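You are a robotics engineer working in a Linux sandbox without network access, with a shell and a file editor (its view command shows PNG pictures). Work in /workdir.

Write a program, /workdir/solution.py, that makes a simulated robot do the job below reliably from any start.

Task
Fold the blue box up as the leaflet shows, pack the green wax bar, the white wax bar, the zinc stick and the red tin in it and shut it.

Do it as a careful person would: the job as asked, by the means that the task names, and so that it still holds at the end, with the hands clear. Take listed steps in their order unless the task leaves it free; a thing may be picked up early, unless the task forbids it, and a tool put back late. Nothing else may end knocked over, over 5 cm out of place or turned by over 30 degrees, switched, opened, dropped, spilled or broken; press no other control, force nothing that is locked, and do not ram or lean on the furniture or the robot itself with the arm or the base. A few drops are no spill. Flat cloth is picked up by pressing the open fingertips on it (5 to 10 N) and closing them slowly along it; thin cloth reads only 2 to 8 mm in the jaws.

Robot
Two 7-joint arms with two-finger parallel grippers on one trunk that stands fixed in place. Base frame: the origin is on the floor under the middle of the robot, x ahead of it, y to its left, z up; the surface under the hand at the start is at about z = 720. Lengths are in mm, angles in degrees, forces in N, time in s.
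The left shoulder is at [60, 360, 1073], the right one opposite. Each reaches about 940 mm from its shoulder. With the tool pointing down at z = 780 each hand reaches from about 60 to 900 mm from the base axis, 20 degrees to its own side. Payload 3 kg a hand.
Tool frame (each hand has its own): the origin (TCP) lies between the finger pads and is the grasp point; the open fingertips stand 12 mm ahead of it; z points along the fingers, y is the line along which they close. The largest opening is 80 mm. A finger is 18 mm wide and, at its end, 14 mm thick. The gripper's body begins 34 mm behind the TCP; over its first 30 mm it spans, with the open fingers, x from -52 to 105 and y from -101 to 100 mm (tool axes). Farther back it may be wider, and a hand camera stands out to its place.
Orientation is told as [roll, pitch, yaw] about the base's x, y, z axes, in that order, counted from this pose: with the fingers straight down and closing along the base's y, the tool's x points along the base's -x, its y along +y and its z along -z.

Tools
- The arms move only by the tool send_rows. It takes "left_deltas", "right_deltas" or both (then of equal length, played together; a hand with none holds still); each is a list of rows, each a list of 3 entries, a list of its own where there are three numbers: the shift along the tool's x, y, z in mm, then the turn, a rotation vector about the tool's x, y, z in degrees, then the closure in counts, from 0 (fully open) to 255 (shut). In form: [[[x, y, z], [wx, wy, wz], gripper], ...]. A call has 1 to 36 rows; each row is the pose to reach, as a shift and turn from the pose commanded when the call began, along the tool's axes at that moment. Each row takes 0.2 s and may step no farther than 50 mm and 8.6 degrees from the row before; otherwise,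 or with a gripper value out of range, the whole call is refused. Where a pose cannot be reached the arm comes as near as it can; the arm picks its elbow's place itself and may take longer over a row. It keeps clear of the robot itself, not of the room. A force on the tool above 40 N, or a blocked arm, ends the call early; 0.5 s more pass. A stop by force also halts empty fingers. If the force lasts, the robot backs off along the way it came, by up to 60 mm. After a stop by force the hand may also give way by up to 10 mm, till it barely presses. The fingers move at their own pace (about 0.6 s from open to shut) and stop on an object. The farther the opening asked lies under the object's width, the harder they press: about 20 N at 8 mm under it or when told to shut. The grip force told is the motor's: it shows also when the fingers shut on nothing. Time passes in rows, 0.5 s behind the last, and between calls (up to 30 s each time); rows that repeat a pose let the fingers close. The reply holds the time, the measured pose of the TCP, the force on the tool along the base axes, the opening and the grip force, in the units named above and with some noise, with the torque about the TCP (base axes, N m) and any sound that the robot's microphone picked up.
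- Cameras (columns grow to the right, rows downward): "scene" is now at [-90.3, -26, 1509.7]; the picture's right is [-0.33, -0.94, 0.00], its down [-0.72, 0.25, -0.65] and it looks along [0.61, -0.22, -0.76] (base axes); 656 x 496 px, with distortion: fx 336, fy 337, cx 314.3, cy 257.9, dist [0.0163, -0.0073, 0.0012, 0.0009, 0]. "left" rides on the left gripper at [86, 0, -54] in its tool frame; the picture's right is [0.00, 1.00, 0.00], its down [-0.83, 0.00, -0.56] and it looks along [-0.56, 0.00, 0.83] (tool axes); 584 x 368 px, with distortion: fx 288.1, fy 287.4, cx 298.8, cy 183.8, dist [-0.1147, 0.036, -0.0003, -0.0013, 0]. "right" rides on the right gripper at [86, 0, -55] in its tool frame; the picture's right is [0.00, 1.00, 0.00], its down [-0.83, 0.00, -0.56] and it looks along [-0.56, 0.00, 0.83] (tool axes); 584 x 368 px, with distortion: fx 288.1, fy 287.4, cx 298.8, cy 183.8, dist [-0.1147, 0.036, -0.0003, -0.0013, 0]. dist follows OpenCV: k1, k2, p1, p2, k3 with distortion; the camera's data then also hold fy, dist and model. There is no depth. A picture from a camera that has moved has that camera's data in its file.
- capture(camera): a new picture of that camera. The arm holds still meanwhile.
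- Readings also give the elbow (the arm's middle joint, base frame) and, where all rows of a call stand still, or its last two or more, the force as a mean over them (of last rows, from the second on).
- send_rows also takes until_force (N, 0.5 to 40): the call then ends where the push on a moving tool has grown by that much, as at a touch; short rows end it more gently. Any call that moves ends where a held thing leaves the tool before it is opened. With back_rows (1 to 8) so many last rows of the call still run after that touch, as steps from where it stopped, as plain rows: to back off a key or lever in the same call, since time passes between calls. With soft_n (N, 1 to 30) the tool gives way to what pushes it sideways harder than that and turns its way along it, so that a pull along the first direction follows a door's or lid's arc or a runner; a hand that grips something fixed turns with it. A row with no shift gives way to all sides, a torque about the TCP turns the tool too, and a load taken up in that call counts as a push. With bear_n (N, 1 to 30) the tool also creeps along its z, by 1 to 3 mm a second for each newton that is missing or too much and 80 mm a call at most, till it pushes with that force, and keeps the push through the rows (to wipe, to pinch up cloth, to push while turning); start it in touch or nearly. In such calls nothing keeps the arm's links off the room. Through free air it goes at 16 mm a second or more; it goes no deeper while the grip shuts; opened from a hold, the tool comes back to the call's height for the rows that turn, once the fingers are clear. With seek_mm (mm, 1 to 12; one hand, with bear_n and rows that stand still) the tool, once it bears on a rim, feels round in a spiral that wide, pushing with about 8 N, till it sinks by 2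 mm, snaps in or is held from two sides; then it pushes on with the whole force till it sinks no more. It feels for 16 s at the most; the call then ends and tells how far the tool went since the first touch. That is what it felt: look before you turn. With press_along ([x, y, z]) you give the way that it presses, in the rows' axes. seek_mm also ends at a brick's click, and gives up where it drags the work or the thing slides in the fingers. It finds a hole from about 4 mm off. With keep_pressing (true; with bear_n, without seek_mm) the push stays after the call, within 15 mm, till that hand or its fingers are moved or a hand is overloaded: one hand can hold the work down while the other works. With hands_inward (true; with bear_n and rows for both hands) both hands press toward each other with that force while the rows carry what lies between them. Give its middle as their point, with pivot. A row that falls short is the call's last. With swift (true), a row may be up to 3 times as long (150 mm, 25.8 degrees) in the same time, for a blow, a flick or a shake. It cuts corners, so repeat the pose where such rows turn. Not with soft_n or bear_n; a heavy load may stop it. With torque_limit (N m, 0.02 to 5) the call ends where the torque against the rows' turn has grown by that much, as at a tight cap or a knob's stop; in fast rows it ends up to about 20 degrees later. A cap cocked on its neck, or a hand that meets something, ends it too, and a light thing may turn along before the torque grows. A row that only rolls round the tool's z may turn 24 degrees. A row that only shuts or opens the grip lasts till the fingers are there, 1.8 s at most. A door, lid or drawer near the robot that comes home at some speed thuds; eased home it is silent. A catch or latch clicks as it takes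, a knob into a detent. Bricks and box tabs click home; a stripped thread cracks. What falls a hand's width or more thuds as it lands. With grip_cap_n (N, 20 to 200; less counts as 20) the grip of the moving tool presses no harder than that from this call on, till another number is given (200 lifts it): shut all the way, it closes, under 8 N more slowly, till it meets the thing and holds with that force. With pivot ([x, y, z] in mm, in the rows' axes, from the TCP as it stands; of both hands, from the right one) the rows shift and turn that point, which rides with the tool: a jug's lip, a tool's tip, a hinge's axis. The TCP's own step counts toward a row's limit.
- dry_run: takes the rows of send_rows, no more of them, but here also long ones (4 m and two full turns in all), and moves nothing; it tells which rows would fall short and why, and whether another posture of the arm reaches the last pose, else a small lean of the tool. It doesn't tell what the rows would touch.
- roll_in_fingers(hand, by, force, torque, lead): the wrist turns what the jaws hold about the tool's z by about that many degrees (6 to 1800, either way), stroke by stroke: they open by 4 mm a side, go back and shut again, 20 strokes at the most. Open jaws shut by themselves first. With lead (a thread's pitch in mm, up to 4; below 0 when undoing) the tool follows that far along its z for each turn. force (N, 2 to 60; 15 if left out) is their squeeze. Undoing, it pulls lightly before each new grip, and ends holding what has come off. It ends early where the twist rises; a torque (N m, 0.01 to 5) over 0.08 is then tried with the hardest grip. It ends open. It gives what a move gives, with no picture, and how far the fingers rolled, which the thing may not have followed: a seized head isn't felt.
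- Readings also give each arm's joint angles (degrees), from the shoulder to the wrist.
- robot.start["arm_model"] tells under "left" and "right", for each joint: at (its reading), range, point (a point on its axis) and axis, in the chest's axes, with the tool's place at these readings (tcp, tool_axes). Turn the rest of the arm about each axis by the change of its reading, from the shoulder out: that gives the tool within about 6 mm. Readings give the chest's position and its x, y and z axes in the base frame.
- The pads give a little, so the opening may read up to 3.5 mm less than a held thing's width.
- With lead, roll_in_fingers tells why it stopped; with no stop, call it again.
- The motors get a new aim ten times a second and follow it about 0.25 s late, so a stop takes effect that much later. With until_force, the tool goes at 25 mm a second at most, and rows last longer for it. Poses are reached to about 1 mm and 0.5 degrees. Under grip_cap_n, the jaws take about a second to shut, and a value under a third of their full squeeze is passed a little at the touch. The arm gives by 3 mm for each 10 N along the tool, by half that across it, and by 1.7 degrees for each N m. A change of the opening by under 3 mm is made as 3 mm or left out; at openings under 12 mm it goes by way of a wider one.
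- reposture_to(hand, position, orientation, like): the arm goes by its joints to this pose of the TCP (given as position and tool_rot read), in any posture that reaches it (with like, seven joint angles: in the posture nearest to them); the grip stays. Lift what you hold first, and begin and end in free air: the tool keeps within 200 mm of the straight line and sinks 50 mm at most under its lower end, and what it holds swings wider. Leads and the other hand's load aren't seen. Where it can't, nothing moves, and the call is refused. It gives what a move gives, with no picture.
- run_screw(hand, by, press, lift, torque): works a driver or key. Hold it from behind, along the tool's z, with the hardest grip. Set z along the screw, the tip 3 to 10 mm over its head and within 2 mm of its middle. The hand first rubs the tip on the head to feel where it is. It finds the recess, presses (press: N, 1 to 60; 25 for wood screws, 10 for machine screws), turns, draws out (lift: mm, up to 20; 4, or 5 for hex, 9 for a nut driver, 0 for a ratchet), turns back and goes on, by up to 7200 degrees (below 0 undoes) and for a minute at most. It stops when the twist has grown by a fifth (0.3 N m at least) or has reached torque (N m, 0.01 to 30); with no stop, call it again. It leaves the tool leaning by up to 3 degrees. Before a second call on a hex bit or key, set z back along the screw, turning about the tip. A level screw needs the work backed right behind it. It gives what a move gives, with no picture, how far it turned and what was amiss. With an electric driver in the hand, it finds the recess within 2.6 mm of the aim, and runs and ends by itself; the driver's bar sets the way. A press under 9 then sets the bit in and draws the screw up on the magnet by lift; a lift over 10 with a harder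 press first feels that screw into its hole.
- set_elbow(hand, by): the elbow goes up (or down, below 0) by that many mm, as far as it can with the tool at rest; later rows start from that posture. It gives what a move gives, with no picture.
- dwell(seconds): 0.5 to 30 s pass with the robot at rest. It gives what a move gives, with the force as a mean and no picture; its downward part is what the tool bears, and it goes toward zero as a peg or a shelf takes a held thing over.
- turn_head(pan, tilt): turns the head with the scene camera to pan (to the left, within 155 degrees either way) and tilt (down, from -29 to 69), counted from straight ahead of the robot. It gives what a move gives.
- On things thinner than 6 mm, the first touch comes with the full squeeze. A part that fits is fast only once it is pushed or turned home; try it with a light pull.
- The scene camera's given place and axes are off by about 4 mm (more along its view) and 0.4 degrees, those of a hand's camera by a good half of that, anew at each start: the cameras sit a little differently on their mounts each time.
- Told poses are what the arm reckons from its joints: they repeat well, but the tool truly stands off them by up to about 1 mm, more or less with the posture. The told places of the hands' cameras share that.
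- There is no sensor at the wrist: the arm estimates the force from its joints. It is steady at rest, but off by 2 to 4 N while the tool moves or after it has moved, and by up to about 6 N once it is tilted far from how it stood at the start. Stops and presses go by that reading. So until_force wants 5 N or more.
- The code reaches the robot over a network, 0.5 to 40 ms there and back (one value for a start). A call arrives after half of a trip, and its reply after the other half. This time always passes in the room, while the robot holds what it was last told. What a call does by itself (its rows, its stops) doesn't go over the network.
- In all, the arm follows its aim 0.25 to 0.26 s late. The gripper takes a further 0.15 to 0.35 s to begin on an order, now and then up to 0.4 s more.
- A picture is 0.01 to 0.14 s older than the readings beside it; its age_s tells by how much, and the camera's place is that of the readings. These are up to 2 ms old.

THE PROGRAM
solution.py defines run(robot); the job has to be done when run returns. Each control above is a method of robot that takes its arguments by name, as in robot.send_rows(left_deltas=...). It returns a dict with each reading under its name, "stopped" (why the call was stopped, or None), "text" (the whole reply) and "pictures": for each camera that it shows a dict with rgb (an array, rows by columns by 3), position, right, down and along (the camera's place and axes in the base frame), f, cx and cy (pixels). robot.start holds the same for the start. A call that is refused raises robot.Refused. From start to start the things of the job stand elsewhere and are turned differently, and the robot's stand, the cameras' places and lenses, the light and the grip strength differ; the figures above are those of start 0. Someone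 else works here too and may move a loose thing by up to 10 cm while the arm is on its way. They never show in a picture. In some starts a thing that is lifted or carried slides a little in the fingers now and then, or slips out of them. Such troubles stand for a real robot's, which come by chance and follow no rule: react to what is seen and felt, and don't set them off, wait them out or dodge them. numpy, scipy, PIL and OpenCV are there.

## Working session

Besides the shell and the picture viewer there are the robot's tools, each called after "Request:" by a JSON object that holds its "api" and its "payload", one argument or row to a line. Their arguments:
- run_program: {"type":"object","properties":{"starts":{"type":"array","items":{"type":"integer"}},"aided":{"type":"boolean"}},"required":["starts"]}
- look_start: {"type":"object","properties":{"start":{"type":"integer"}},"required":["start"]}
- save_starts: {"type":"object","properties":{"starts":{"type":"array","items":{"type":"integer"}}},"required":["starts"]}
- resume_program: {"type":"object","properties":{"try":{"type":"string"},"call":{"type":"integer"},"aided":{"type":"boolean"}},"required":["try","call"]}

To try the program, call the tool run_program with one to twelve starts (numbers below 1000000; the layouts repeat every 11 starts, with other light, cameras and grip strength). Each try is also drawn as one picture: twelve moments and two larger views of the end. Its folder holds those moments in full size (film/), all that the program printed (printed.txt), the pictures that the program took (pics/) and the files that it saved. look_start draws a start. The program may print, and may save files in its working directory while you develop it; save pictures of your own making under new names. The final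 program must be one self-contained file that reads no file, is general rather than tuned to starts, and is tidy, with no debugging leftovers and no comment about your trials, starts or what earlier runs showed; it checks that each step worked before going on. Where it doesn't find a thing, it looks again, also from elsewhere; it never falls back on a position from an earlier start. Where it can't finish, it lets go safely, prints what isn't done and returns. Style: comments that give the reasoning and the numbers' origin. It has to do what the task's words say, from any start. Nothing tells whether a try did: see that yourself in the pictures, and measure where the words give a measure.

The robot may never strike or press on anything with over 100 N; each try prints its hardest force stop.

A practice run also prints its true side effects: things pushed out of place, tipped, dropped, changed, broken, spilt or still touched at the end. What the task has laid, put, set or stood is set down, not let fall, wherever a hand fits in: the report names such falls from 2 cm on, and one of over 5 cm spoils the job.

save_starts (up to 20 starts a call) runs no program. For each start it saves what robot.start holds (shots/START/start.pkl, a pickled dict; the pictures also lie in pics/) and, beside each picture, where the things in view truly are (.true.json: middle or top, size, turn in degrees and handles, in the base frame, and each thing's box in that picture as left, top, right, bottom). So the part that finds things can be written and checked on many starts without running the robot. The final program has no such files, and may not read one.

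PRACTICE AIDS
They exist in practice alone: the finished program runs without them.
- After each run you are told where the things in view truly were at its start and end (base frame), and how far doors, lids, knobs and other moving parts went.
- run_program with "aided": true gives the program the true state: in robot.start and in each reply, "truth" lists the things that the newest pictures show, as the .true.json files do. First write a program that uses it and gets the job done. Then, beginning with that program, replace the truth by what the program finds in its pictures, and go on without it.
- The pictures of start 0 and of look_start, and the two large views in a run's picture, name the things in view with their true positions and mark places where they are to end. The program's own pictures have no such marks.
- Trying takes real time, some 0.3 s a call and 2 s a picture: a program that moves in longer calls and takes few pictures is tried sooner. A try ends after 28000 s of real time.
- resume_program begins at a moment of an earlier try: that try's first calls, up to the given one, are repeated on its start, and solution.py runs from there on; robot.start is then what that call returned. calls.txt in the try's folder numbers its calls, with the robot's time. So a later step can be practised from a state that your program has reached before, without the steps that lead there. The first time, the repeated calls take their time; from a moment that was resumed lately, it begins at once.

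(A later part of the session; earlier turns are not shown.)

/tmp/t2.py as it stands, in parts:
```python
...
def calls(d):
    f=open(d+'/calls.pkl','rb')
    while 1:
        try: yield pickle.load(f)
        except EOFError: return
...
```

View /tmp/a.png

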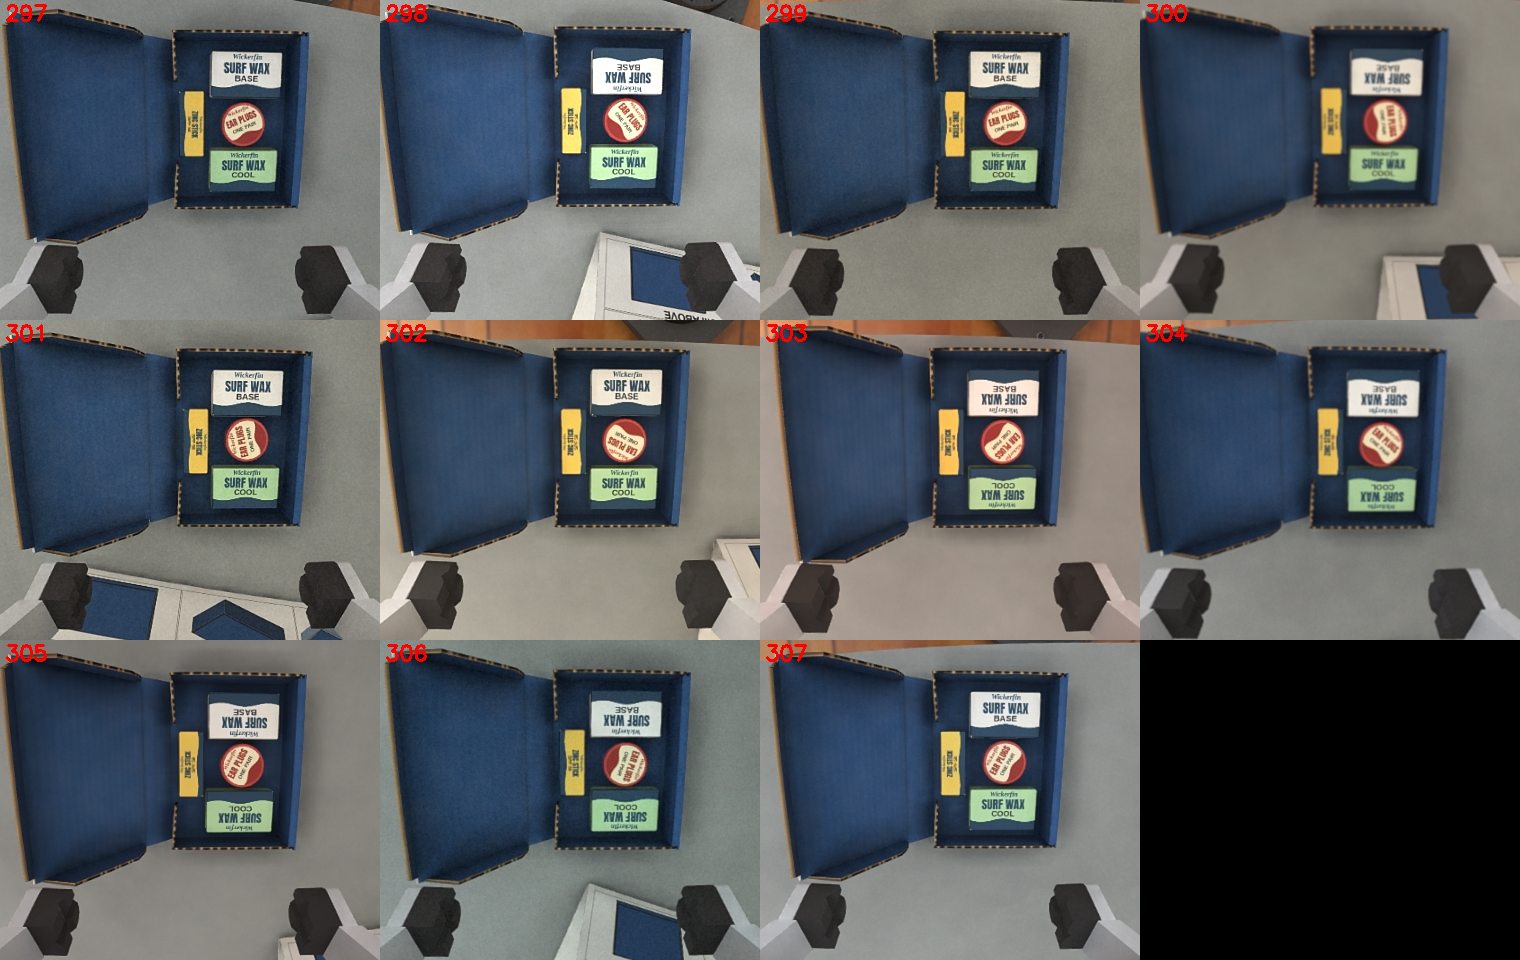

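View /tmp/b.png

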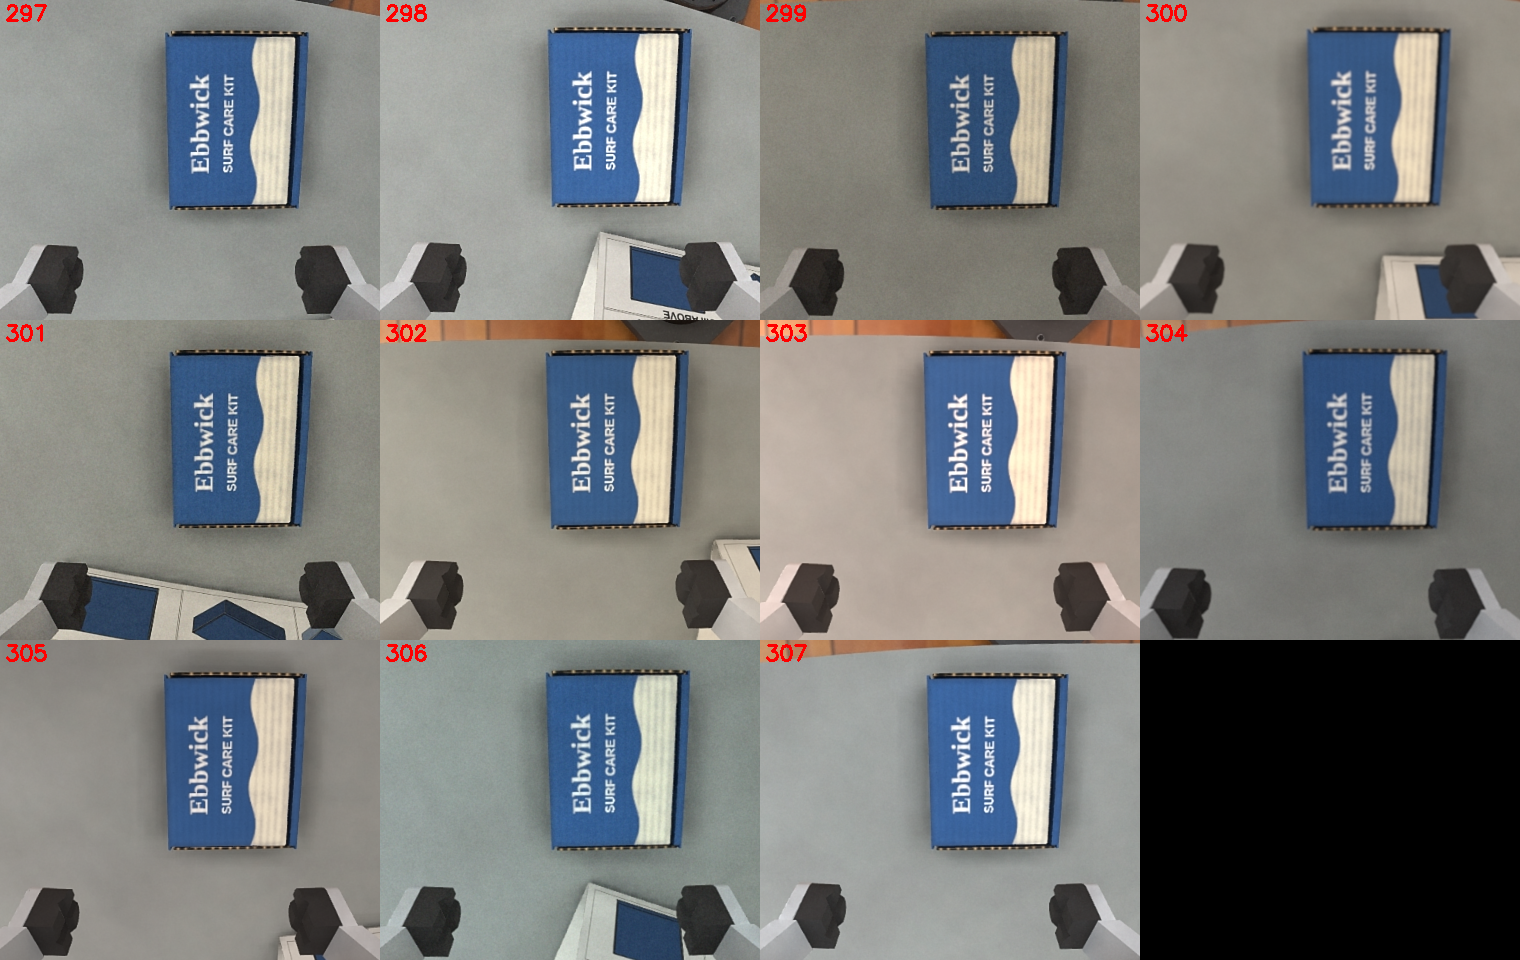

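```bash
cd /workdir && ls runs/143_start300 && head -3 runs/143_start300/calls.txt | cut -c1-300 && for s in 300 306 307; do echo == $s; grep -n -B9 -A4 -i "limit" runs/143_start$s/calls.txt | cut -c1-200; done
```

```text
calls.txt
film
film.png
pics
printed.txt
solution.py
1 2.2 s reposture_to
2 4.8 s reposture_to
3 6.5 s reposture_to
== 300
== 306
== 307
```

```bash
cd /workdir && for s in 300 306 307; do echo == $s; cut -d' ' -f4- runs/143_start$s/calls.txt | cut -c1-60 | sort | uniq -c | sort -rn | head; done; python3 - <<'E'
import re
for s in (300,306,307):
    L=[l.split() for l in open(f'/workdir/runs/143_start{s}/calls.txt')]
    out=''
    for l in L:
        k=l[3]
        out+={'reposture_to':'F','send_rows':'.','dwell':'w'}.get(k.rstrip(':,'),' [%s]'%l[0] if k.startswith('capture') else '?')+('!' if 'stop' in ' '.join(l) else '')
    print(s,out,'\n')
E
```

```text
== 300
    494 send_rows
    176 reposture_to
     84 capture
     17 dwell
== 306
    609 send_rows
    172 reposture_to
     79 capture
     19 dwell
== 307
    499 send_rows
    141 reposture_to
     65 capture
     18 dwell
300 FFF [4]F [6]F [8]F [10].F..........F [24]F [26]F [28].F..........F [42]F [44]F [46].F..........F [60]F [62]F [64].F..........F [78]F [80]FF [83].F.........F [96].F.........F [109].F.........w......F [129]FF [132]F [134]F.FF.............w...F..F.F [162]F [164]FF [167]F [169].F........w....F..F [189]FF [192]F [194]F.FF..............w...F..F.F [223]F [225]FF [228]F [230]FF......F....w.......F....w.......F..F [269]F [271]FF [274]F [276]FF.F........w.......FF [299]FF [302]F [304]FF.F............FF [323].F.......F [334].F.....F..............................F.F [376]FF [379]F [381]FF.F.......FF [395]F [397]FF [400]F [402]FFF.....F....w....F....w.....F..F [436]F [438].F.........w......F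 [458]FF.......F....w....F.F [481]F [483]FF.....F....w......F.F [506]F [508]FF.......F....w......F.F [533]FF.....F....................w........F.F [574]F [576]FF......F....w......F.F [600]FF......F......................w........F.F [644]FF [647]F [649].F..........F [663]F [665]F [667]F [669].F..........F [683]F [685]F [687]F [689]F [691].F.......F [702]F [704]F [706]F [708]F [710]F..........F [723]F [725]F [727]F [729].F..........F [743]F [745]FF [748]F..F............w...FF [771] 

306 FFF [4]F [6]F [8]F [10].F..........F [24]F [26]F [28].F.........F [41]F [43].F..........F [57]F [59]F [61].F...........F [76]F [78]FF [81].F.......F [92].F........F [104].F........w......F [123].F.........F [136].FF...............w...F..F.F [165]F [167].F.......F [178].F.........w......F [198].FF.............w...F..F.F [225]F [227]F.....F....w.......F..F [251].F.......F [262]F...F....w.......F..F [284]F [286]F.F.........FF [301]F.F.........w.....FF [322].F.....F..............................F.F [364]F.F.......FF [377]F [379]FF.....F....w....F....w.....F..F [412]FF [415].F..........F [429]F [431]F [433].F...........F [448]F [450]FF [453].F........w......F [472]FF.......F....w....F.F [495]F [497]FF.....F....w......F.F [520]F [522]FF.......F....w......F.F [547]FF......F....................w........F.F [589]F [591]FF.......F....w......F.F [616]FF.....F....................w........F.F [657]FF......F....................w........F.F [699].F.......F [710]FF......F....................w........F.F [752]FF [755]F [757].F..........F [771]F [773]F [775]F [777].F..........F [791]F [793]F [795]F [797]F [799].F.......F [810]F [812]F [814]F [816]F [818]F..........F [831]F [833]F [835]F [837].F..........F [851]F [853]FF [856]F..F............w...FF [879] 

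307 FFF [4]F [6]F [8]F [10].F..........F [24]F [26]F [28].F...........F [43]F [45]F [47].F...........F [62]F [64]FF [67].F.........F [80].F.........w......F [100].FF...............w...F..F.F [129]F [131].F........w......F [150].FF.............w...F..F.F [177]F [179]F.....F....w.......F....w.......F..F [216]F [218]F.F.........w.....FF [239].F.....F..............................F.F [281]F.F......FF [293]F [295]FF.....F....w....F....w.....F..F [328]F [330].F.........w......F [350]FF......F....w....F.F [372]F [374]FF.....F....w......F.F [397]F [399]FF.......F....w......F.F [424]FF.....F....................w........F.F [465]F [467].F.......F [478]FF......F....w......F.F [502]FF.....F....................w........F.F [543].F.......F [554]FF......F....................w.......F..F [596]FF [599]F [601].F..........F [615]F [617]F [619]F [621].F..........F [635]F [637]F [639]F [641]F [643].F.......F [654]F [656]F [658]F [660]F [662]F..........F [675]F [677]F [679]F [681].F..........F [695]F [697]FF [700]F..F............w...FF [723] 
```

Request:
{"api": "run_program", "payload": {
  "starts": [308,309,310,311,312,313,314,315,316,317,318,319],
  "aided": false
}}

```text
start 308: the program ran to its end; ended at 1536 s after 779 calls; force stops 1, the hardest at 40 N; side effects: none; picture: runs/144_start308/film.png
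truly, at the start (base frame, mm): blue box middle [682.0, -387.0, 721.0], turned 61.0 degrees; green wax bar middle [535.0, -80.0, 732.0], turned 129.0 degrees; blue box inside top [680.0, -386.0, 723.0], turned 61.0 degrees; white wax bar middle [445.0, -22.0, 732.0], turned 76.0 degrees; zinc stick middle [496.0, -570.0, 733.0], turned -40.0 degrees; red tin middle [574.0, -564.0, 731.0], turned 84.0 degrees; blue box left lid wing middle [480.0, -393.0, 721.0], turned to 0.0 degrees (shut 90.0, open 0.0); blue box left back ear middle [551.0, -443.0, 721.0], turned to 0.0 degrees (shut 90.0, open 0.0); blue box lid flap middle [461.0, -267.0, 721.0], turned to 0.0 degrees (shut 90.0, open 0.0); blue box right lid wing middle [577.0, -215.0, 721.0], turned to 0.0 degrees (shut 90.0, open 0.0); blue box lid middle [531.0, -305.0, 721.0], turned to 0.0 degrees (shut 90.0, open 0.0); blue box back wall middle [604.0, -345.0, 721.0], turned to -0.0 degrees (shut 90.0, open 0.0); blue box left side middle [629.0, -485.0, 721.0], turned to 0.0 degrees (shut 90.0, open 0.0); blue box right back ear middle [658.0, -248.0, 721.0], turned to 0.0 degrees (shut 90.0, open 0.0); leaflet middle [893.0, -3.0, 853.0], turned -72.0 degrees
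truly, at the end (base frame, mm): blue box middle [543.0, -213.0, 721.0], turned -167.0 degrees; green wax bar middle [592.0, -191.0, 735.0], turned 103.0 degrees; blue box inside top [543.0, -214.0, 723.0], turned -167.0 degrees; white wax bar middle [490.0, -215.0, 735.0], turned 102.0 degrees; blue box lid middle [544.0, -220.0, 760.0], turned to 93.9 degrees (shut 90.0, open 0.0); blue box back wall middle [558.0, -281.0, 741.0], turned to 86.8 degrees (shut 90.0, open 0.0); blue box left lid wing middle [628.0, -199.0, 745.0], turned to 93.6 degrees (shut 90.0, open 0.0); blue box left side middle [632.0, -193.0, 741.0], turned to 90.9 degrees (shut 90.0, open 0.0); blue box wall top middle [528.0, -148.0, 761.0], turned to 87.3 degrees (shut 90.0, open 0.0); blue box right back ear middle [489.0, -292.0, 741.0], turned to 89.2 degrees (shut 90.0, open 0.0); blue box lid flap middle [530.0, -156.0, 744.0], turned to 85.4 degrees (shut 90.0, open 0.0); blue box inner wall middle [529.0, -152.0, 742.0], turned to 91.6 degrees (shut 90.0, open 0.0); blue box left front ear middle [593.0, -134.0, 741.0], turned to 89.5 degrees (shut 90.0, open 0.0); blue box right lid wing middle [460.0, -236.0, 745.0], turned to 94.2 degrees (shut 90.0, open 0.0); blue box front wall middle [527.0, -145.0, 741.0], turned to 89.2 degrees (shut 90.0, open 0.0); blue box right side middle [453.0, -233.0, 741.0], turned to 89.1 degrees (shut 90.0, open 0.0)
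truly, parts that move: blue box left lid wing turns from 90 (shut) to 0 (open) degrees: 0 at the start, 0 to 159 on the way, 93.6 at the end; blue box left back ear turns from 90 (shut) to 0 (open) degrees: 0 at the start, -59.6 to 159.6 on the way, 89.3 at the end; blue box lid flap turns from 90 (shut) to 0 (open) degrees: 0 at the start, 0 to 101.3 on the way, 85.4 at the end; blue box right lid wing turns from 90 (shut) to 0 (open) degrees: 0 at the start, 0 to 158.7 on the way, 94.2 at the end; blue box lid turns from 90 (shut) to 0 (open) degrees: 0 at the start, 0 to 93.9 on the way, 93.9 at the end; blue box back wall turns from 90 (shut) to 0 (open) degrees: -0 at the start, -0.5 to 91.5 on the way, 86.8 at the end; blue box left side turns from 90 (shut) to 0 (open) degrees: 0 at the start, 0 to 156.8 on the way, 90.9 at the end; blue box right back ear turns from 90 (shut) to 0 (open) degrees: 0 at the start, -24 to 158.3 on the way, 89.2 at the end
Getting the zinc stick packed: stopped in row 1 (right hand): the force on the tool passed its limit at 40 N (the readings are from after the stop); the commanded pose is now the measured one
The box is folded, packed and shut.

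start 309: the program ran to its end; ended at 1568 s after 810 calls; force stops 0; side effects: none; picture: runs/144_start309/film.png
truly, at the start (base frame, mm): blue box middle [540.0, -422.0, 721.0], turned -114.0 degrees; green wax bar middle [469.0, -183.0, 732.0], turned 96.0 degrees; blue box inside top [541.0, -422.0, 723.0], turned -114.0 degrees; white wax bar middle [499.0, -59.0, 732.0], turned -29.0 degrees; zinc stick middle [477.0, -639.0, 733.0], turned 130.0 degrees; red tin middle [586.0, -694.0, 731.0], turned -2.0 degrees; blue box right front ear middle [412.0, -486.0, 721.0], turned to 0.0 degrees (shut 90.0, open 0.0); blue box right side middle [494.0, -523.0, 721.0], turned to 0.0 degrees (shut 90.0, open 0.0); blue box front wall middle [458.0, -386.0, 721.0], turned to -0.0 degrees (shut 90.0, open 0.0); blue box wall top middle [438.0, -376.0, 721.0], turned to -0.0 degrees (shut 90.0, open 0.0); blue box inner wall middle [417.0, -367.0, 721.0], turned to 0.0 degrees (shut 90.0, open 0.0); blue box right back ear middle [575.0, -559.0, 721.0], turned to 0.0 degrees (shut 90.0, open 0.0); leaflet middle [766.0, -4.0, 853.0], turned -91.0 degrees; blue box left front ear middle [503.0, -284.0, 721.0], turned to 0.0 degrees (shut 90.0, open 0.0); blue box back wall middle [621.0, -458.0, 721.0], turned to -0.0 degrees (shut 90.0, open 0.0); blue box right lid wing middle [658.0, -586.0, 721.0], turned to 0.0 degrees (shut 90.0, open 0.0)
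truly, at the end (base frame, mm): blue box middle [526.0, -232.0, 721.0], turned -167.0 degrees; green wax bar middle [575.0, -210.0, 735.0], turned 103.0 degrees; blue box inside top [526.0, -234.0, 723.0], turned -167.0 degrees; white wax bar middle [472.0, -234.0, 735.0], turned -77.0 degrees; blue box lid middle [527.0, -239.0, 760.0], turned to 93.6 degrees (shut 90.0, open 0.0); blue box left back ear middle [608.0, -281.0, 741.0], turned to 89.2 degrees (shut 90.0, open 0.0); blue box back wall middle [541.0, -301.0, 741.0], turned to 86.8 degrees (shut 90.0, open 0.0); blue box left lid wing middle [611.0, -218.0, 746.0], turned to 93.4 degrees (shut 90.0, open 0.0); blue box left side middle [615.0, -212.0, 741.0], turned to 89.4 degrees (shut 90.0, open 0.0); blue box wall top middle [511.0, -168.0, 761.0], turned to 86.4 degrees (shut 90.0, open 0.0); blue box lid flap middle [513.0, -176.0, 744.0], turned to 85.6 degrees (shut 90.0, open 0.0); blue box inner wall middle [512.0, -172.0, 742.0], turned to 92.5 degrees (shut 90.0, open 0.0); blue box left front ear middle [577.0, -153.0, 741.0], turned to 89.5 degrees (shut 90.0, open 0.0); blue box right lid wing middle [443.0, -256.0, 746.0], turned to 94.9 degrees (shut 90.0, open 0.0); blue box front wall middle [510.0, -165.0, 741.0], turned to 89.2 degrees (shut 90.0, open 0.0); blue box right side middle [436.0, -253.0, 741.0], turned to 89.0 degrees (shut 90.0, open 0.0)
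truly, parts that move: blue box right front ear turns from 90 (shut) to 0 (open) degrees: 0 at the start, -26.2 to 149.6 on the way, 89.5 at the end; blue box right side turns from 90 (shut) to 0 (open) degrees: 0 at the start, 0 to 147.1 on the way, 89 at the end; blue box front wall turns from 90 (shut) to 0 (open) degrees: -0 at the start, -0.1 to 91.3 on the way, 89.2 at the end; blue box wall top turns from 90 (shut) to 0 (open) degrees: -0 at the start, -0 to 98.4 on the way, 86.4 at the end; blue box inner wall turns from 90 (shut) to 0 (open) degrees: 0 at the start, -0.1 to 110.6 on the way, 92.5 at the end; blue box right back ear turns from 90 (shut) to 0 (open) degrees: 0 at the start, -26.7 to 158.1 on the way, 89.2 at the end; blue box left front ear turns from 90 (shut) to 0 (open) degrees: 0 at the start, -49.7 to 151.9 on the way, 89.5 at the end; blue box back wall turns from 90 (shut) to 0 (open) degrees: -0 at the start, -0.5 to 91 on the way, 86.8 at the end
The box is folded, packed and shut.

start 310: the program ran to its end; ended at 1421 s after 743 calls; force stops 0; side effects: none; picture: runs/144_start310/film.png
truly, at the start (base frame, mm): blue box middle [616.0, -222.0, 721.0], turned -62.0 degrees; green wax bar middle [422.0, -23.0, 732.0], turned 138.0 degrees; blue box inside top [617.0, -222.0, 723.0], turned -62.0 degrees; white wax bar middle [563.0, -27.0, 732.0], turned 36.0 degrees; zinc stick middle [600.0, -482.0, 733.0], turned -62.0 degrees; red tin middle [665.0, -444.0, 731.0], turned 94.0 degrees; blue box inner wall middle [497.0, -285.0, 721.0], turned to 0.0 degrees (shut 90.0, open 0.0); blue box wall top middle [517.0, -275.0, 721.0], turned to -0.0 degrees (shut 90.0, open 0.0); blue box front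 wall middle [537.0, -264.0, 721.0], turned to -0.0 degrees (shut 90.0, open 0.0); blue box right front ear middle [588.0, -363.0, 721.0], turned to 0.0 degrees (shut 90.0, open 0.0); blue box left side middle [564.0, -124.0, 721.0], turned to 0.0 degrees (shut 90.0, open 0.0); blue box left back ear middle [641.0, -83.0, 721.0], turned to 0.0 degrees (shut 90.0, open 0.0); blue box left front ear middle [484.0, -167.0, 721.0], turned to 0.0 degrees (shut 90.0, open 0.0); blue box left lid wing middle [722.0, -51.0, 721.0], turned to 0.0 degrees (shut 90.0, open 0.0); blue box right side middle [668.0, -321.0, 721.0], turned to 0.0 degrees (shut 90.0, open 0.0); blue box back wall middle [694.0, -181.0, 721.0], turned to -0.0 degrees (shut 90.0, open 0.0)
truly, at the end (base frame, mm): blue box middle [545.0, -218.0, 721.0], turned -168.0 degrees; green wax bar middle [596.0, -195.0, 735.0], turned 102.0 degrees; blue box inside top [545.0, -219.0, 723.0], turned -168.0 degrees; white wax bar middle [494.0, -217.0, 735.0], turned 102.0 degrees; zinc stick middle [557.0, -262.0, 736.0], turned 12.0 degrees; red tin middle [545.0, -205.0, 734.0], turned 121.0 degrees; blue box lid middle [546.0, -225.0, 760.0], turned to 93.7 degrees (shut 90.0, open 0.0); blue box left back ear middle [627.0, -267.0, 741.0], turned to 89.3 degrees (shut 90.0, open 0.0); blue box back wall middle [560.0, -286.0, 741.0], turned to 86.8 degrees (shut 90.0, open 0.0); blue box left lid wing middle [630.0, -204.0, 745.0], turned to 94.7 degrees (shut 90.0, open 0.0); blue box left side middle [635.0, -198.0, 741.0], turned to 89.1 degrees (shut 90.0, open 0.0); blue box wall top middle [531.0, -153.0, 761.0], turned to 87.5 degrees (shut 90.0, open 0.0); blue box right back ear middle [491.0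, -297.0, 741.0], turned to 89.3 degrees (shut 90.0, open 0.0); blue box lid flap middle [533.0, -161.0, 744.0], turned to 85.6 degrees (shut 90.0, open 0.0); blue box inner wall middle [532.0, -157.0, 742.0], turned to 91.5 degrees (shut 90.0, open 0.0); blue box left front ear middle [597.0, -139.0, 741.0], turned to 89.5 degrees (shut 90.0, open 0.0)
truly, parts that move: blue box inner wall turns from 90 (shut) to 0 (open) degrees: 0 at the start, 0 to 111.7 on the way, 91.5 at the end; blue box wall top turns from 90 (shut) to 0 (open) degrees: -0 at the start, -0 to 98.3 on the way, 87.5 at the end; blue box front wall turns from 90 (shut) to 0 (open) degrees: -0 at the start, -0.1 to 91.7 on the way, 89.2 at the end; blue box right front ear turns from 90 (shut) to 0 (open) degrees: 0 at the start, -26.8 to 150.5 on the way, 89.5 at the end; blue box left side turns from 90 (shut) to 0 (open) degrees: 0 at the start, 0 to 151.5 on the way, 89.1 at the end; blue box left back ear turns from 90 (shut) to 0 (open) degrees: 0 at the start, -41.3 to 158.2 on the way, 89.3 at the end; blue box left front ear turns from 90 (shut) to 0 (open) degrees: 0 at the start, -40.7 to 153.5 on the way, 89.5 at the end; blue box left lid wing turns from 90 (shut) to 0 (open) degrees: 0 at the start, 0 to 160.5 on the way, 94.7 at the end
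Getting the white wax bar out of the way: the jaws did not get the white wax bar
Getting the white wax bar packed: stopped in row 5 (right hand): the held thing left the tool; the commanded pose is now the measured one
Getting the zinc stick packed: stopped in row 13 (right hand): the held thing left the tool; the commanded pose is now the measured one
The box is folded, packed and shut.

start 311: the program ran to its end; ended at 1409 s after 733 calls; force stops 0; side effects: none; picture: runs/144_start311/film.png
truly, at the start (base frame, mm): blue box middle [572.0, -365.0, 721.0], turned -85.0 degrees; green wax bar middle [458.0, -118.0, 732.0], turned 63.0 degrees; blue box inside top [574.0, -365.0, 723.0], turned -85.0 degrees; white wax bar middle [600.0, -67.0, 732.0], turned 10.0 degrees; zinc stick middle [697.0, -638.0, 733.0], turned 127.0 degrees; red tin middle [679.0, -548.0, 731.0], turned -15.0 degrees; blue box right front ear middle [492.0, -483.0, 721.0], turned to 0.0 degrees (shut 90.0, open 0.0); blue box inner wall middle [438.0, -376.0, 721.0], turned to 0.0 degrees (shut 90.0, open 0.0); blue box wall top middle [461.0, -374.0, 721.0], turned to -0.0 degrees (shut 90.0, open 0.0); blue box front wall middle [484.0, -372.0, 721.0], turned to -0.0 degrees (shut 90.0, open 0.0); blue box right side middle [581.0, -476.0, 721.0], turned to 0.0 degrees (shut 90.0, open 0.0); blue box left front ear middle [473.0, -262.0, 721.0], turned to 0.0 degrees (shut 90.0, open 0.0); blue box left side middle [563.0, -254.0, 721.0], turned to 0.0 degrees (shut 90.0, open 0.0); leaflet middle [765.0, 62.0, 853.0], turned -80.0 degrees; blue box left back ear middle [650.0, -247.0, 721.0], turned to 0.0 degrees (shut 90.0, open 0.0); blue box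 right back ear middle [669.0, -468.0, 721.0], turned to 0.0 degrees (shut 90.0, open 0.0)
truly, at the end (base frame, mm): blue box middle [533.0, -218.0, 721.0], turned -166.0 degrees; green wax bar middle [582.0, -195.0, 735.0], turned 104.0 degrees; blue box inside top [534.0, -220.0, 723.0], turned -166.0 degrees; white wax bar middle [480.0, -220.0, 735.0], turned -76.0 degrees; red tin middle [530.0, -207.0, 734.0], turned 22.0 degrees; blue box lid middle [535.0, -225.0, 760.0], turned to 93.8 degrees (shut 90.0, open 0.0); blue box left back ear middle [616.0, -266.0, 741.0], turned to 89.3 degrees (shut 90.0, open 0.0); blue box back wall middle [550.0, -287.0, 741.0], turned to 86.8 degrees (shut 90.0, open 0.0); blue box left lid wing middle [619.0, -202.0, 745.0], turned to 90.1 degrees (shut 90.0, open 0.0); blue box left side middle [622.0, -196.0, 741.0], turned to 90.0 degrees (shut 90.0, open 0.0); blue box wall top middle [518.0, -154.0, 761.0], turned to 88.7 degrees (shut 90.0, open 0.0); blue box right back ear middle [482.0, -299.0, 741.0], turned to 89.2 degrees (shut 90.0, open 0.0); blue box lid flap middle [520.0, -162.0, 744.0], turned to 85.5 degrees (shut 90.0, open 0.0); blue box inner wall middle [518.0, -158.0, 742.0], turned to 90.3 degrees (shut 90.0, open 0.0); blue box left front ear middle [583.0, -138.0, 741.0], turned to 89.5 degrees (shut 90.0, open 0.0); blue box right lid wing middle [451.0, -244.0, 745.0], turned to 94.7 degrees (shut 90.0, open 0.0)
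truly, parts that move: blue box right front ear turns from 90 (shut) to 0 (open) degrees: 0 at the start, -23.5 to 148.4 on the way, 89.5 at the end; blue box inner wall turns from 90 (shut) to 0 (open) degrees: 0 at the start, -0.2 to 104.7 on the way, 90.3 at the end; blue box wall top turns from 90 (shut) to 0 (open) degrees: -0 at the start, -0 to 98.6 on the way, 88.7 at the end; blue box front wall turns from 90 (shut) to 0 (open) degrees: -0 at the start, -0.1 to 91.7 on the way, 89.2 at the end; blue box right side turns from 90 (shut) to 0 (open) degrees: 0 at the start, 0 to 146.2 on the way, 89.1 at the end; blue box left front ear turns from 90 (shut) to 0 (open) degrees: 0 at the start, -49.2 to 151.2 on the way, 89.5 at the end; blue box left side turns from 90 (shut) to 0 (open) degrees: 0 at the start, 0 to 153.9 on the way, 90 at the end; blue box left back ear turns from 90 (shut) to 0 (open) degrees: 0 at the start, -49.8 to 156.4 on the way, 89.3 at the end
The box is folded, packed and shut.

start 312: the program ran to its end; ended at 1400 s after 720 calls; force stops 0; side effects: none; picture: runs/144_start312/film.png
truly, at the start (base frame, mm): blue box middle [501.0, -463.0, 721.0], turned -111.0 degrees; green wax bar middle [592.0, -187.0, 732.0], turned 119.0 degrees; blue box inside top [503.0, -464.0, 723.0], turned -111.0 degrees; white wax bar middle [540.0, -80.0, 732.0], turned 147.0 degrees; zinc stick middle [641.0, -709.0, 733.0], turned -55.0 degrees; red tin middle [435.0, -691.0, 731.0], turned 151.0 degrees; blue box right front ear middle [378.0, -535.0, 721.0], turned to 0.0 degrees (shut 90.0, open 0.0); blue box right side middle [461.0, -567.0, 721.0], turned to 0.0 degrees (shut 90.0, open 0.0); blue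 box front wall middle [418.0, -432.0, 721.0], turned to -0.0 degrees (shut 90.0, open 0.0); blue box wall top middle [397.0, -424.0, 721.0], turned to -0.0 degrees (shut 90.0, open 0.0); blue box inner wall middle [376.0, -416.0, 721.0], turned to 0.0 degrees (shut 90.0, open 0.0); blue box right back ear middle [544.0, -598.0, 721.0], turned to 0.0 degrees (shut 90.0, open 0.0); leaflet middle [826.0, -149.0, 853.0], turned -87.0 degrees; blue box left front ear middle [456.0, -328.0, 721.0], turned to 0.0 degrees (shut 90.0, open 0.0); blue box back wall middle [584.0, -495.0, 721.0], turned to -0.0 degrees (shut 90.0, open 0.0); blue box left side middle [541.0, -359.0, 721.0], turned to 0.0 degrees (shut 90.0, open 0.0)
truly, at the end (base frame, mm): blue box middle [536.0, -190.0, 721.0], turned -165.0 degrees; green wax bar middle [584.0, -166.0, 735.0], turned 104.0 degrees; blue box inside top [536.0, -192.0, 723.0], turned -165.0 degrees; white wax bar middle [484.0, -194.0, 735.0], turned 105.0 degrees; blue box lid middle [537.0, -197.0, 760.0], turned to 93.7 degrees (shut 90.0, open 0.0); blue box left back ear middle [620.0, -236.0, 741.0], turned to 89.3 degrees (shut 90.0, open 0.0); blue box back wall middle [554.0, -258.0, 741.0], turned to 86.8 degrees (shut 90.0, open 0.0); blue box left lid wing middle [620.0, -172.0, 745.0], turned to 94.7 degrees (shut 90.0, open 0.0); blue box left side middle [624.0, -166.0, 741.0], turned to 89.7 degrees (shut 90.0, open 0.0); blue box wall top middle [519.0, -126.0, 761.0], turned to 86.1 degrees (shut 90.0, open 0.0); blue box lid flap middle [521.0, -134.0, 744.0], turned to 85.6 degrees (shut 90.0, open 0.0); blue box inner wall middle [520.0, -130.0, 742.0], turned to 92.8 degrees (shut 90.0, open 0.0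); blue box left front ear middle [584.0, -109.0, 741.0], turned to 89.5 degrees (shut 90.0, open 0.0); blue box right lid wing middle [454.0, -217.0, 745.0], turned to 93.6 degrees (shut 90.0, open 0.0); blue box front wall middle [518.0, -123.0, 741.0], turned to 89.2 degrees (shut 90.0, open 0.0); blue box right side middle [447.0, -213.0, 741.0], turned to 89.1 degrees (shut 90.0, open 0.0)
truly, parts that move: blue box right front ear turns from 90 (shut) to 0 (open) degrees: 0 at the start, -18.7 to 148.6 on the way, 89.5 at the end; blue box right side turns from 90 (shut) to 0 (open) degrees: 0 at the start, 0 to 144.4 on the way, 89.1 at the end; blue box front wall turns from 90 (shut) to 0 (open) degrees: -0 at the start, -0.1 to 91.8 on the way, 89.2 at the end; blue box wall top turns from 90 (shut) to 0 (open) degrees: -0 at the start, -0 to 98.6 on the way, 86.1 at the end; blue box inner wall turns from 90 (shut) to 0 (open) degrees: 0 at the start, -0.1 to 111.1 on the way, 92.8 at the end; blue box right back ear turns from 90 (shut) to 0 (open) degrees: 0 at the start, -19.1 to 157.5 on the way, 89.3 at the end; blue box left front ear turns from 90 (shut) to 0 (open) degrees: 0 at the start, -52.8 to 153.6 on the way, 89.5 at the end; blue box back wall turns from 90 (shut) to 0 (open) degrees: -0 at the start, -0.5 to 91.1 on the way, 86.8 at the end
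The box is folded, packed and shut.

start 313: the program ran to its end; ended at 1563 s after 810 calls; force stops 0; side effects: none; picture: runs/144_start313/film.png
truly, at the start (base frame, mm): blue box middle [623.0, -259.0, 721.0], turned -90.0 degrees; green wax bar middle [567.0, 66.0, 732.0], turned 90.0 degrees; blue box inside top [624.0, -259.0, 723.0], turned -90.0 degrees; white wax bar middle [502.0, -65.0, 732.0], turned 173.0 degrees; zinc stick middle [599.0, -562.0, 733.0], turned -116.0 degrees; red tin middle [683.0, -492.0, 731.0], turned -135.0 degrees; leaflet middle [710.0, 154.0, 853.0], turned -79.0 degrees; blue box left side middle [623.0, -148.0, 721.0], turned to 0.0 degrees (shut 90.0, open 0.0); blue box left back ear middle [711.0, -148.0, 721.0], turned to 0.0 degrees (shut 90.0, open 0.0); blue box left front ear middle [533.0, -148.0, 721.0], turned to 0.0 degrees (shut 90.0, open 0.0); blue box left lid wing middle [797.0, -158.0, 721.0], turned to 0.0 degrees (shut 90.0, open 0.0); blue box back wall middle [711.0, -259.0, 721.0], turned to -0.0 degrees (shut 90.0, open 0.0); blue box front wall middle [534.0, -259.0, 721.0], turned to -0.0 degrees (shut 90.0, open 0.0); blue box wall top middle [511.0, -259.0, 721.0], turned to -0.0 degrees (shut 90.0, open 0.0)
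truly, at the end (base frame, mm): blue box middle [554.0, -222.0, 721.0], turned -171.0 degrees; green wax bar middle [605.0, -204.0, 735.0], turned 99.0 degrees; blue box inside top [554.0, -224.0, 723.0], turned -171.0 degrees; blue box lid middle [555.0, -229.0, 760.0], turned to 93.6 degrees (shut 90.0, open 0.0); blue box left back ear middle [633.0, -276.0, 741.0], turned to 89.2 degrees (shut 90.0, open 0.0); blue box back wall middle [565.0, -292.0, 741.0], turned to 86.8 degrees (shut 90.0, open 0.0); blue box left lid wing middle [639.0, -213.0, 746.0], turned to 95.0 degrees (shut 90.0, open 0.0); blue box left side middle [644.0, -207.0, 741.0], turned to 89.4 degrees (shut 90.0, open 0.0); blue box wall top middle [543.0, -157.0, 761.0], turned to 88.0 degrees (shut 90.0, open 0.0); blue box right back ear middle [496.0, -299.0, 741.0], turned to 89.2 degrees (shut 90.0, open 0.0); blue box lid flap middle [545.0, -165.0, 744.0], turned to 85.6 degrees (shut 90.0, open 0.0); blue box inner wall middle [544.0, -161.0, 742.0], turned to 91.0 degrees (shut 90.0, open 0.0); blue box left front ear middle [610.0, -146.0, 741.0], turned to 89.5 degrees (shut 90.0, open 0.0); blue box right lid wing middle [470.0, -241.0, 746.0], turned to 94.8 degrees (shut 90.0, open 0.0); blue box front wall middle [543.0, -154.0, 741.0], turned to 89.2 degrees (shut 90.0, open 0.0); blue box right side middle [463.0, -237.0, 741.0], turned to 89.0 degrees (shut 90.0, open 0.0)
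truly, parts that move: blue box left side turns from 90 (shut) to 0 (open) degrees: 0 at the start, 0 to 152.9 on the way, 89.4 at the end; blue box left back ear turns from 90 (shut) to 0 (open) degrees: 0 at the start, -46.4 to 159.2 on the way, 89.2 at the end; blue box left front ear turns from 90 (shut) to 0 (open) degrees: 0 at the start, -45.8 to 151.4 on the way, 89.5 at the end; blue box left lid wing turns from 90 (shut) to 0 (open) degrees: 0 at the start, -0.1 to 159.2 on the way, 95 at the end; blue box back wall turns from 90 (shut) to 0 (open) degrees: -0 at the start, -0.5 to 91.1 on the way, 86.8 at the end; blue box front wall turns from 90 (shut) to 0 (open) degrees: -0 at the start, -0.1 to 91.7 on the way, 89.2 at the end; blue box wall top turns from 90 (shut) to 0 (open) degrees: -0 at the start, -0 to 98.5 on the way, 88 at the end; blue box right back ear turns from 90 (shut) to 0 (open) degrees: 0 at the start, -27.5 to 155.2 on the way, 89.2 at the end
Getting the green wax bar out of the way: the fingers met something beside the green wax bar
Getting the green wax bar out of the way: the fingers met something beside the green wax bar
The box is folded, packed and shut.

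start 314: the program ran to its end; ended at 1520 s after 802 calls; force stops 0; side effects: none; picture: runs/144_start314/film.png
truly, at the start (base frame, mm): blue box middle [588.0, -295.0, 721.0], turned -81.0 degrees; green wax bar middle [639.0, -18.0, 732.0], turned -118.0 degrees; blue box inside top [589.0, -295.0, 723.0], turned -81.0 degrees; white wax bar middle [547.0, -70.0, 732.0], turned -98.0 degrees; zinc stick middle [562.0, -560.0, 733.0], turned -168.0 degrees; red tin middle [759.0, -494.0, 731.0], turned -66.0 degrees; blue box left front ear middle [482.0, -200.0, 721.0], turned to 0.0 degrees (shut 90.0, open 0.0); blue box left side middle [570.0, -185.0, 721.0], turned to 0.0 degrees (shut 90.0, open 0.0); blue box left back ear middle [657.0, -172.0, 721.0], turned to 0.0 degrees (shut 90.0, open 0.0); blue box right front ear middle [516.0, -419.0, 721.0], turned to 0.0 degrees (shut 90.0, open 0.0); blue box front wall middle [500.0, -309.0, 721.0], turned to -0.0 degrees (shut 90.0, open 0.0); blue box wall top middle [477.0, -313.0, 721.0], turned to -0.0 degrees (shut 90.0, open 0.0); blue box inner wall middle [455.0, -316.0, 721.0], turned to -0.0 degrees (shut 90.0, open 0.0); blue box left lid wing middle [744.0, -167.0, 721.0], turned to 0.0 degrees (shut 90.0, open 0.0); blue box back wall middle [675.0, -281.0, 721.0], turned to -0.0 degrees (shut 90.0, open 0.0); blue box right side middle [605.0, -405.0, 721.0], turned to 0.0 degrees (shut 90.0, open 0.0)
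truly, at the end (base frame, mm): blue box middle [566.0, -183.0, 721.0], turned -173.0 degrees; green wax bar middle [617.0, -166.0, 735.0], turned -83.0 degrees; blue box inside top [566.0, -184.0, 723.0], turned -173.0 degrees; white wax bar middle [513.0, -178.0, 735.0], turned -83.0 degrees; red tin middle [566.0, -172.0, 734.0], turned -38.0 degrees; blue box lid middle [567.0, -190.0, 760.0], turned to 93.6 degrees (shut 90.0, open 0.0); blue box left back ear middle [643.0, -239.0, 741.0], turned to 89.2 degrees (shut 90.0, open 0.0); blue box back wall middle [575.0, -252.0, 741.0], turned to 86.8 degrees (shut 90.0, open 0.0); blue box left lid wing middle [652.0, -176.0, 746.0], turned to 94.8 degrees (shut 90.0, open 0.0); blue box left side middle [657.0, -171.0, 741.0], turned to 89.0 degrees (shut 90.0, open 0.0); blue box wall top middle [558.0, -117.0, 761.0], turned to 87.2 degrees (shut 90.0, open 0.0); blue box right back ear middle [505.0, -257.0, 741.0], turned to 89.3 degrees (shut 90.0, open 0.0); blue box lid flap middle [559.0, -125.0, 744.0], turned to 85.6 degrees (shut 90.0, open 0.0); blue box inner wall middle [558.0, -121.0, 742.0], turned to 91.8 degrees (shut 90.0, open 0.0); blue box left front ear middle [625.0, -109.0, 741.0], turned to 89.5 degrees (shut 90.0, open 0.0); blue box right lid wing middle [481.0, -198.0, 746.0], turned to 94.0 degrees (shut 90.0, open 0.0)
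truly, parts that move: blue box left front ear turns from 90 (shut) to 0 (open) degrees: 0 at the start, -36.9 to 151.4 on the way, 89.5 at the end; blue box left side turns from 90 (shut) to 0 (open) degrees: 0 at the start, 0 to 150.6 on the way, 89 at the end; blue box left back ear turns from 90 (shut) to 0 (open) degrees: 0 at the start, -37.5 to 155 on the way, 89.2 at the end; blue box right front ear turns from 90 (shut) to 0 (open) degrees: 0 at the start, -27.7 to 152.7 on the way, 89.5 at the end; blue box front wall turns from 90 (shut) to 0 (open) degrees: -0 at the start, -0.1 to 91.7 on the way, 89.2 at the end; blue box wall top turns from 90 (shut) to 0 (open) degrees: -0 at the start, -0 to 98.4 on the way, 87.2 at the end; blue box inner wall turns from 90 (shut) to 0 (open) degrees: -0 at the start, -0.7 to 109.7 on the way, 91.8 at the end; blue box left lid wing turns from 90 (shut) to 0 (open) degrees: 0 at the start, 0 to 159.9 on the way, 94.8 at the end
Getting the white wax bar out of the way: the jaws did not get the white wax bar
Getting the right lid wing folded in: the right arm falls short
The box is folded, packed and shut.

start 315: the program ran to its end; ended at 1439 s after 733 calls; force stops 0; side effects: none; picture: runs/144_start315/film.png
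truly, at the start (base frame, mm): blue box middle [628.0, -283.0, 721.0], turned -91.0 degrees; green wax bar middle [508.0, -56.0, 732.0], turned -62.0 degrees; blue box inside top [629.0, -283.0, 723.0], turned -91.0 degrees; white wax bar middle [599.0, 6.0, 732.0], turned 4.0 degrees; zinc stick middle [561.0, -484.0, 733.0], turned 80.0 degrees; red tin middle [762.0, -463.0, 731.0], turned 30.0 degrees; blue box right front ear middle [536.0, -393.0, 721.0], turned to 0.0 degrees (shut 90.0, open 0.0); blue box right side middle [626.0, -394.0, 721.0], turned to 0.0 degrees (shut 90.0, open 0.0); blue box inner wall middle [494.0, -281.0, 721.0], turned to 0.0 degrees (shut 90.0, open 0.0); blue box wall top middle [516.0, -281.0, 721.0], turned to -0.0 degrees (shut 90.0, open 0.0); blue box front wall middle [539.0, -282.0, 721.0], turned to -0.0 degrees (shut 90.0, open 0.0); blue box left front ear middle [540.0, -171.0, 721.0], turned to 0.0 degrees (shut 90.0, open 0.0); blue box right back ear middle [714.0, -396.0, 721.0], turned to 0.0 degrees (shut 90.0, open 0.0); blue box left side middle [630.0, -172.0, 721.0], turned to 0.0 degrees (shut 90.0, open 0.0); blue box back wall middle [716.0, -285.0, 721.0], turned to -0.0 degrees (shut 90.0, open 0.0); blue box left back ear middle [718.0, -174.0, 721.0], turned to 0.0 degrees (shut 90.0, open 0.0)
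truly, at the end (base frame, mm): blue box middle [565.0, -181.0, 721.0], turned -173.0 degrees; green wax bar middle [617.0, -165.0, 735.0], turned -84.0 degrees; blue box inside top [566.0, -183.0, 723.0], turned -173.0 degrees; white wax bar middle [513.0, -177.0, 735.0], turned -83.0 degrees; red tin middle [566.0, -171.0, 734.0], turned 57.0 degrees; blue box lid middle [566.0, -188.0, 760.0], turned to 93.8 degrees (shut 90.0, open 0.0); blue box left back ear middle [642.0, -239.0, 741.0], turned to 89.2 degrees (shut 90.0, open 0.0); blue box back wall middle [573.0, -251.0, 741.0], turned to 86.8 degrees (shut 90.0, open 0.0); blue box left lid wing middle [651.0, -176.0, 745.0], turned to 94.9 degrees (shut 90.0, open 0.0); blue box left side middle [657.0, -171.0, 741.0], turned to 89.1 degrees (shut 90.0, open 0.0); blue box wall top middle [558.0, -116.0, 761.0], turned to 88.3 degrees (shut 90.0, open 0.0); blue box right back ear middle [504.0, -255.0, 741.0], turned to 89.3 degrees (shut 90.0, open 0.0); blue box lid flap middle [559.0, -124.0, 744.0], turned to 85.5 degrees (shut 90.0, open 0.0); blue box inner wall middle [558.0, -120.0, 742.0], turned to 90.6 degrees (shut 90.0, open 0.0); blue box left front ear middle [625.0, -108.0, 741.0], turned to 89.5 degrees (shut 90.0, open 0.0); blue box right lid wing middle [481.0, -196.0, 745.0], turned to 96.4 degrees (shut 90.0, open 0.0)
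truly, parts that move: blue box right front ear turns from 90 (shut) to 0 (open) degrees: 0 at the start, -44.8 to 150 on the way, 89.5 at the end; blue box right side turns from 90 (shut) to 0 (open) degrees: 0 at the start, 0 to 152.5 on the way, 90 at the end; blue box inner wall turns from 90 (shut) to 0 (open) degrees: 0 at the start, -0.4 to 106.8 on the way, 90.6 at the end; blue box wall top turns from 90 (shut) to 0 (open) degrees: -0 at the start, -0 to 98.4 on the way, 88.3 at the end; blue box front wall turns from 90 (shut) to 0 (open) degrees: -0 at the start, -0.1 to 91.7 on the way, 89.2 at the end; blue box left front ear turns from 90 (shut) to 0 (open) degrees: 0 at the start, -39.5 to 151.9 on the way, 89.5 at the end; blue box right back ear turns from 90 (shut) to 0 (open) degrees: 0 at the start, -45.4 to 158.3 on the way, 89.3 at the end; blue box left side turns from 90 (shut) to 0 (open) degrees: 0 at the start, 0 to 151.2 on the way, 89.1 at the end
The box is folded, packed and shut.

start 316: the program ran to its end; ended at 1566 s after 795 calls; force stops 0; side effects: none; picture: runs/144_start316/film.png
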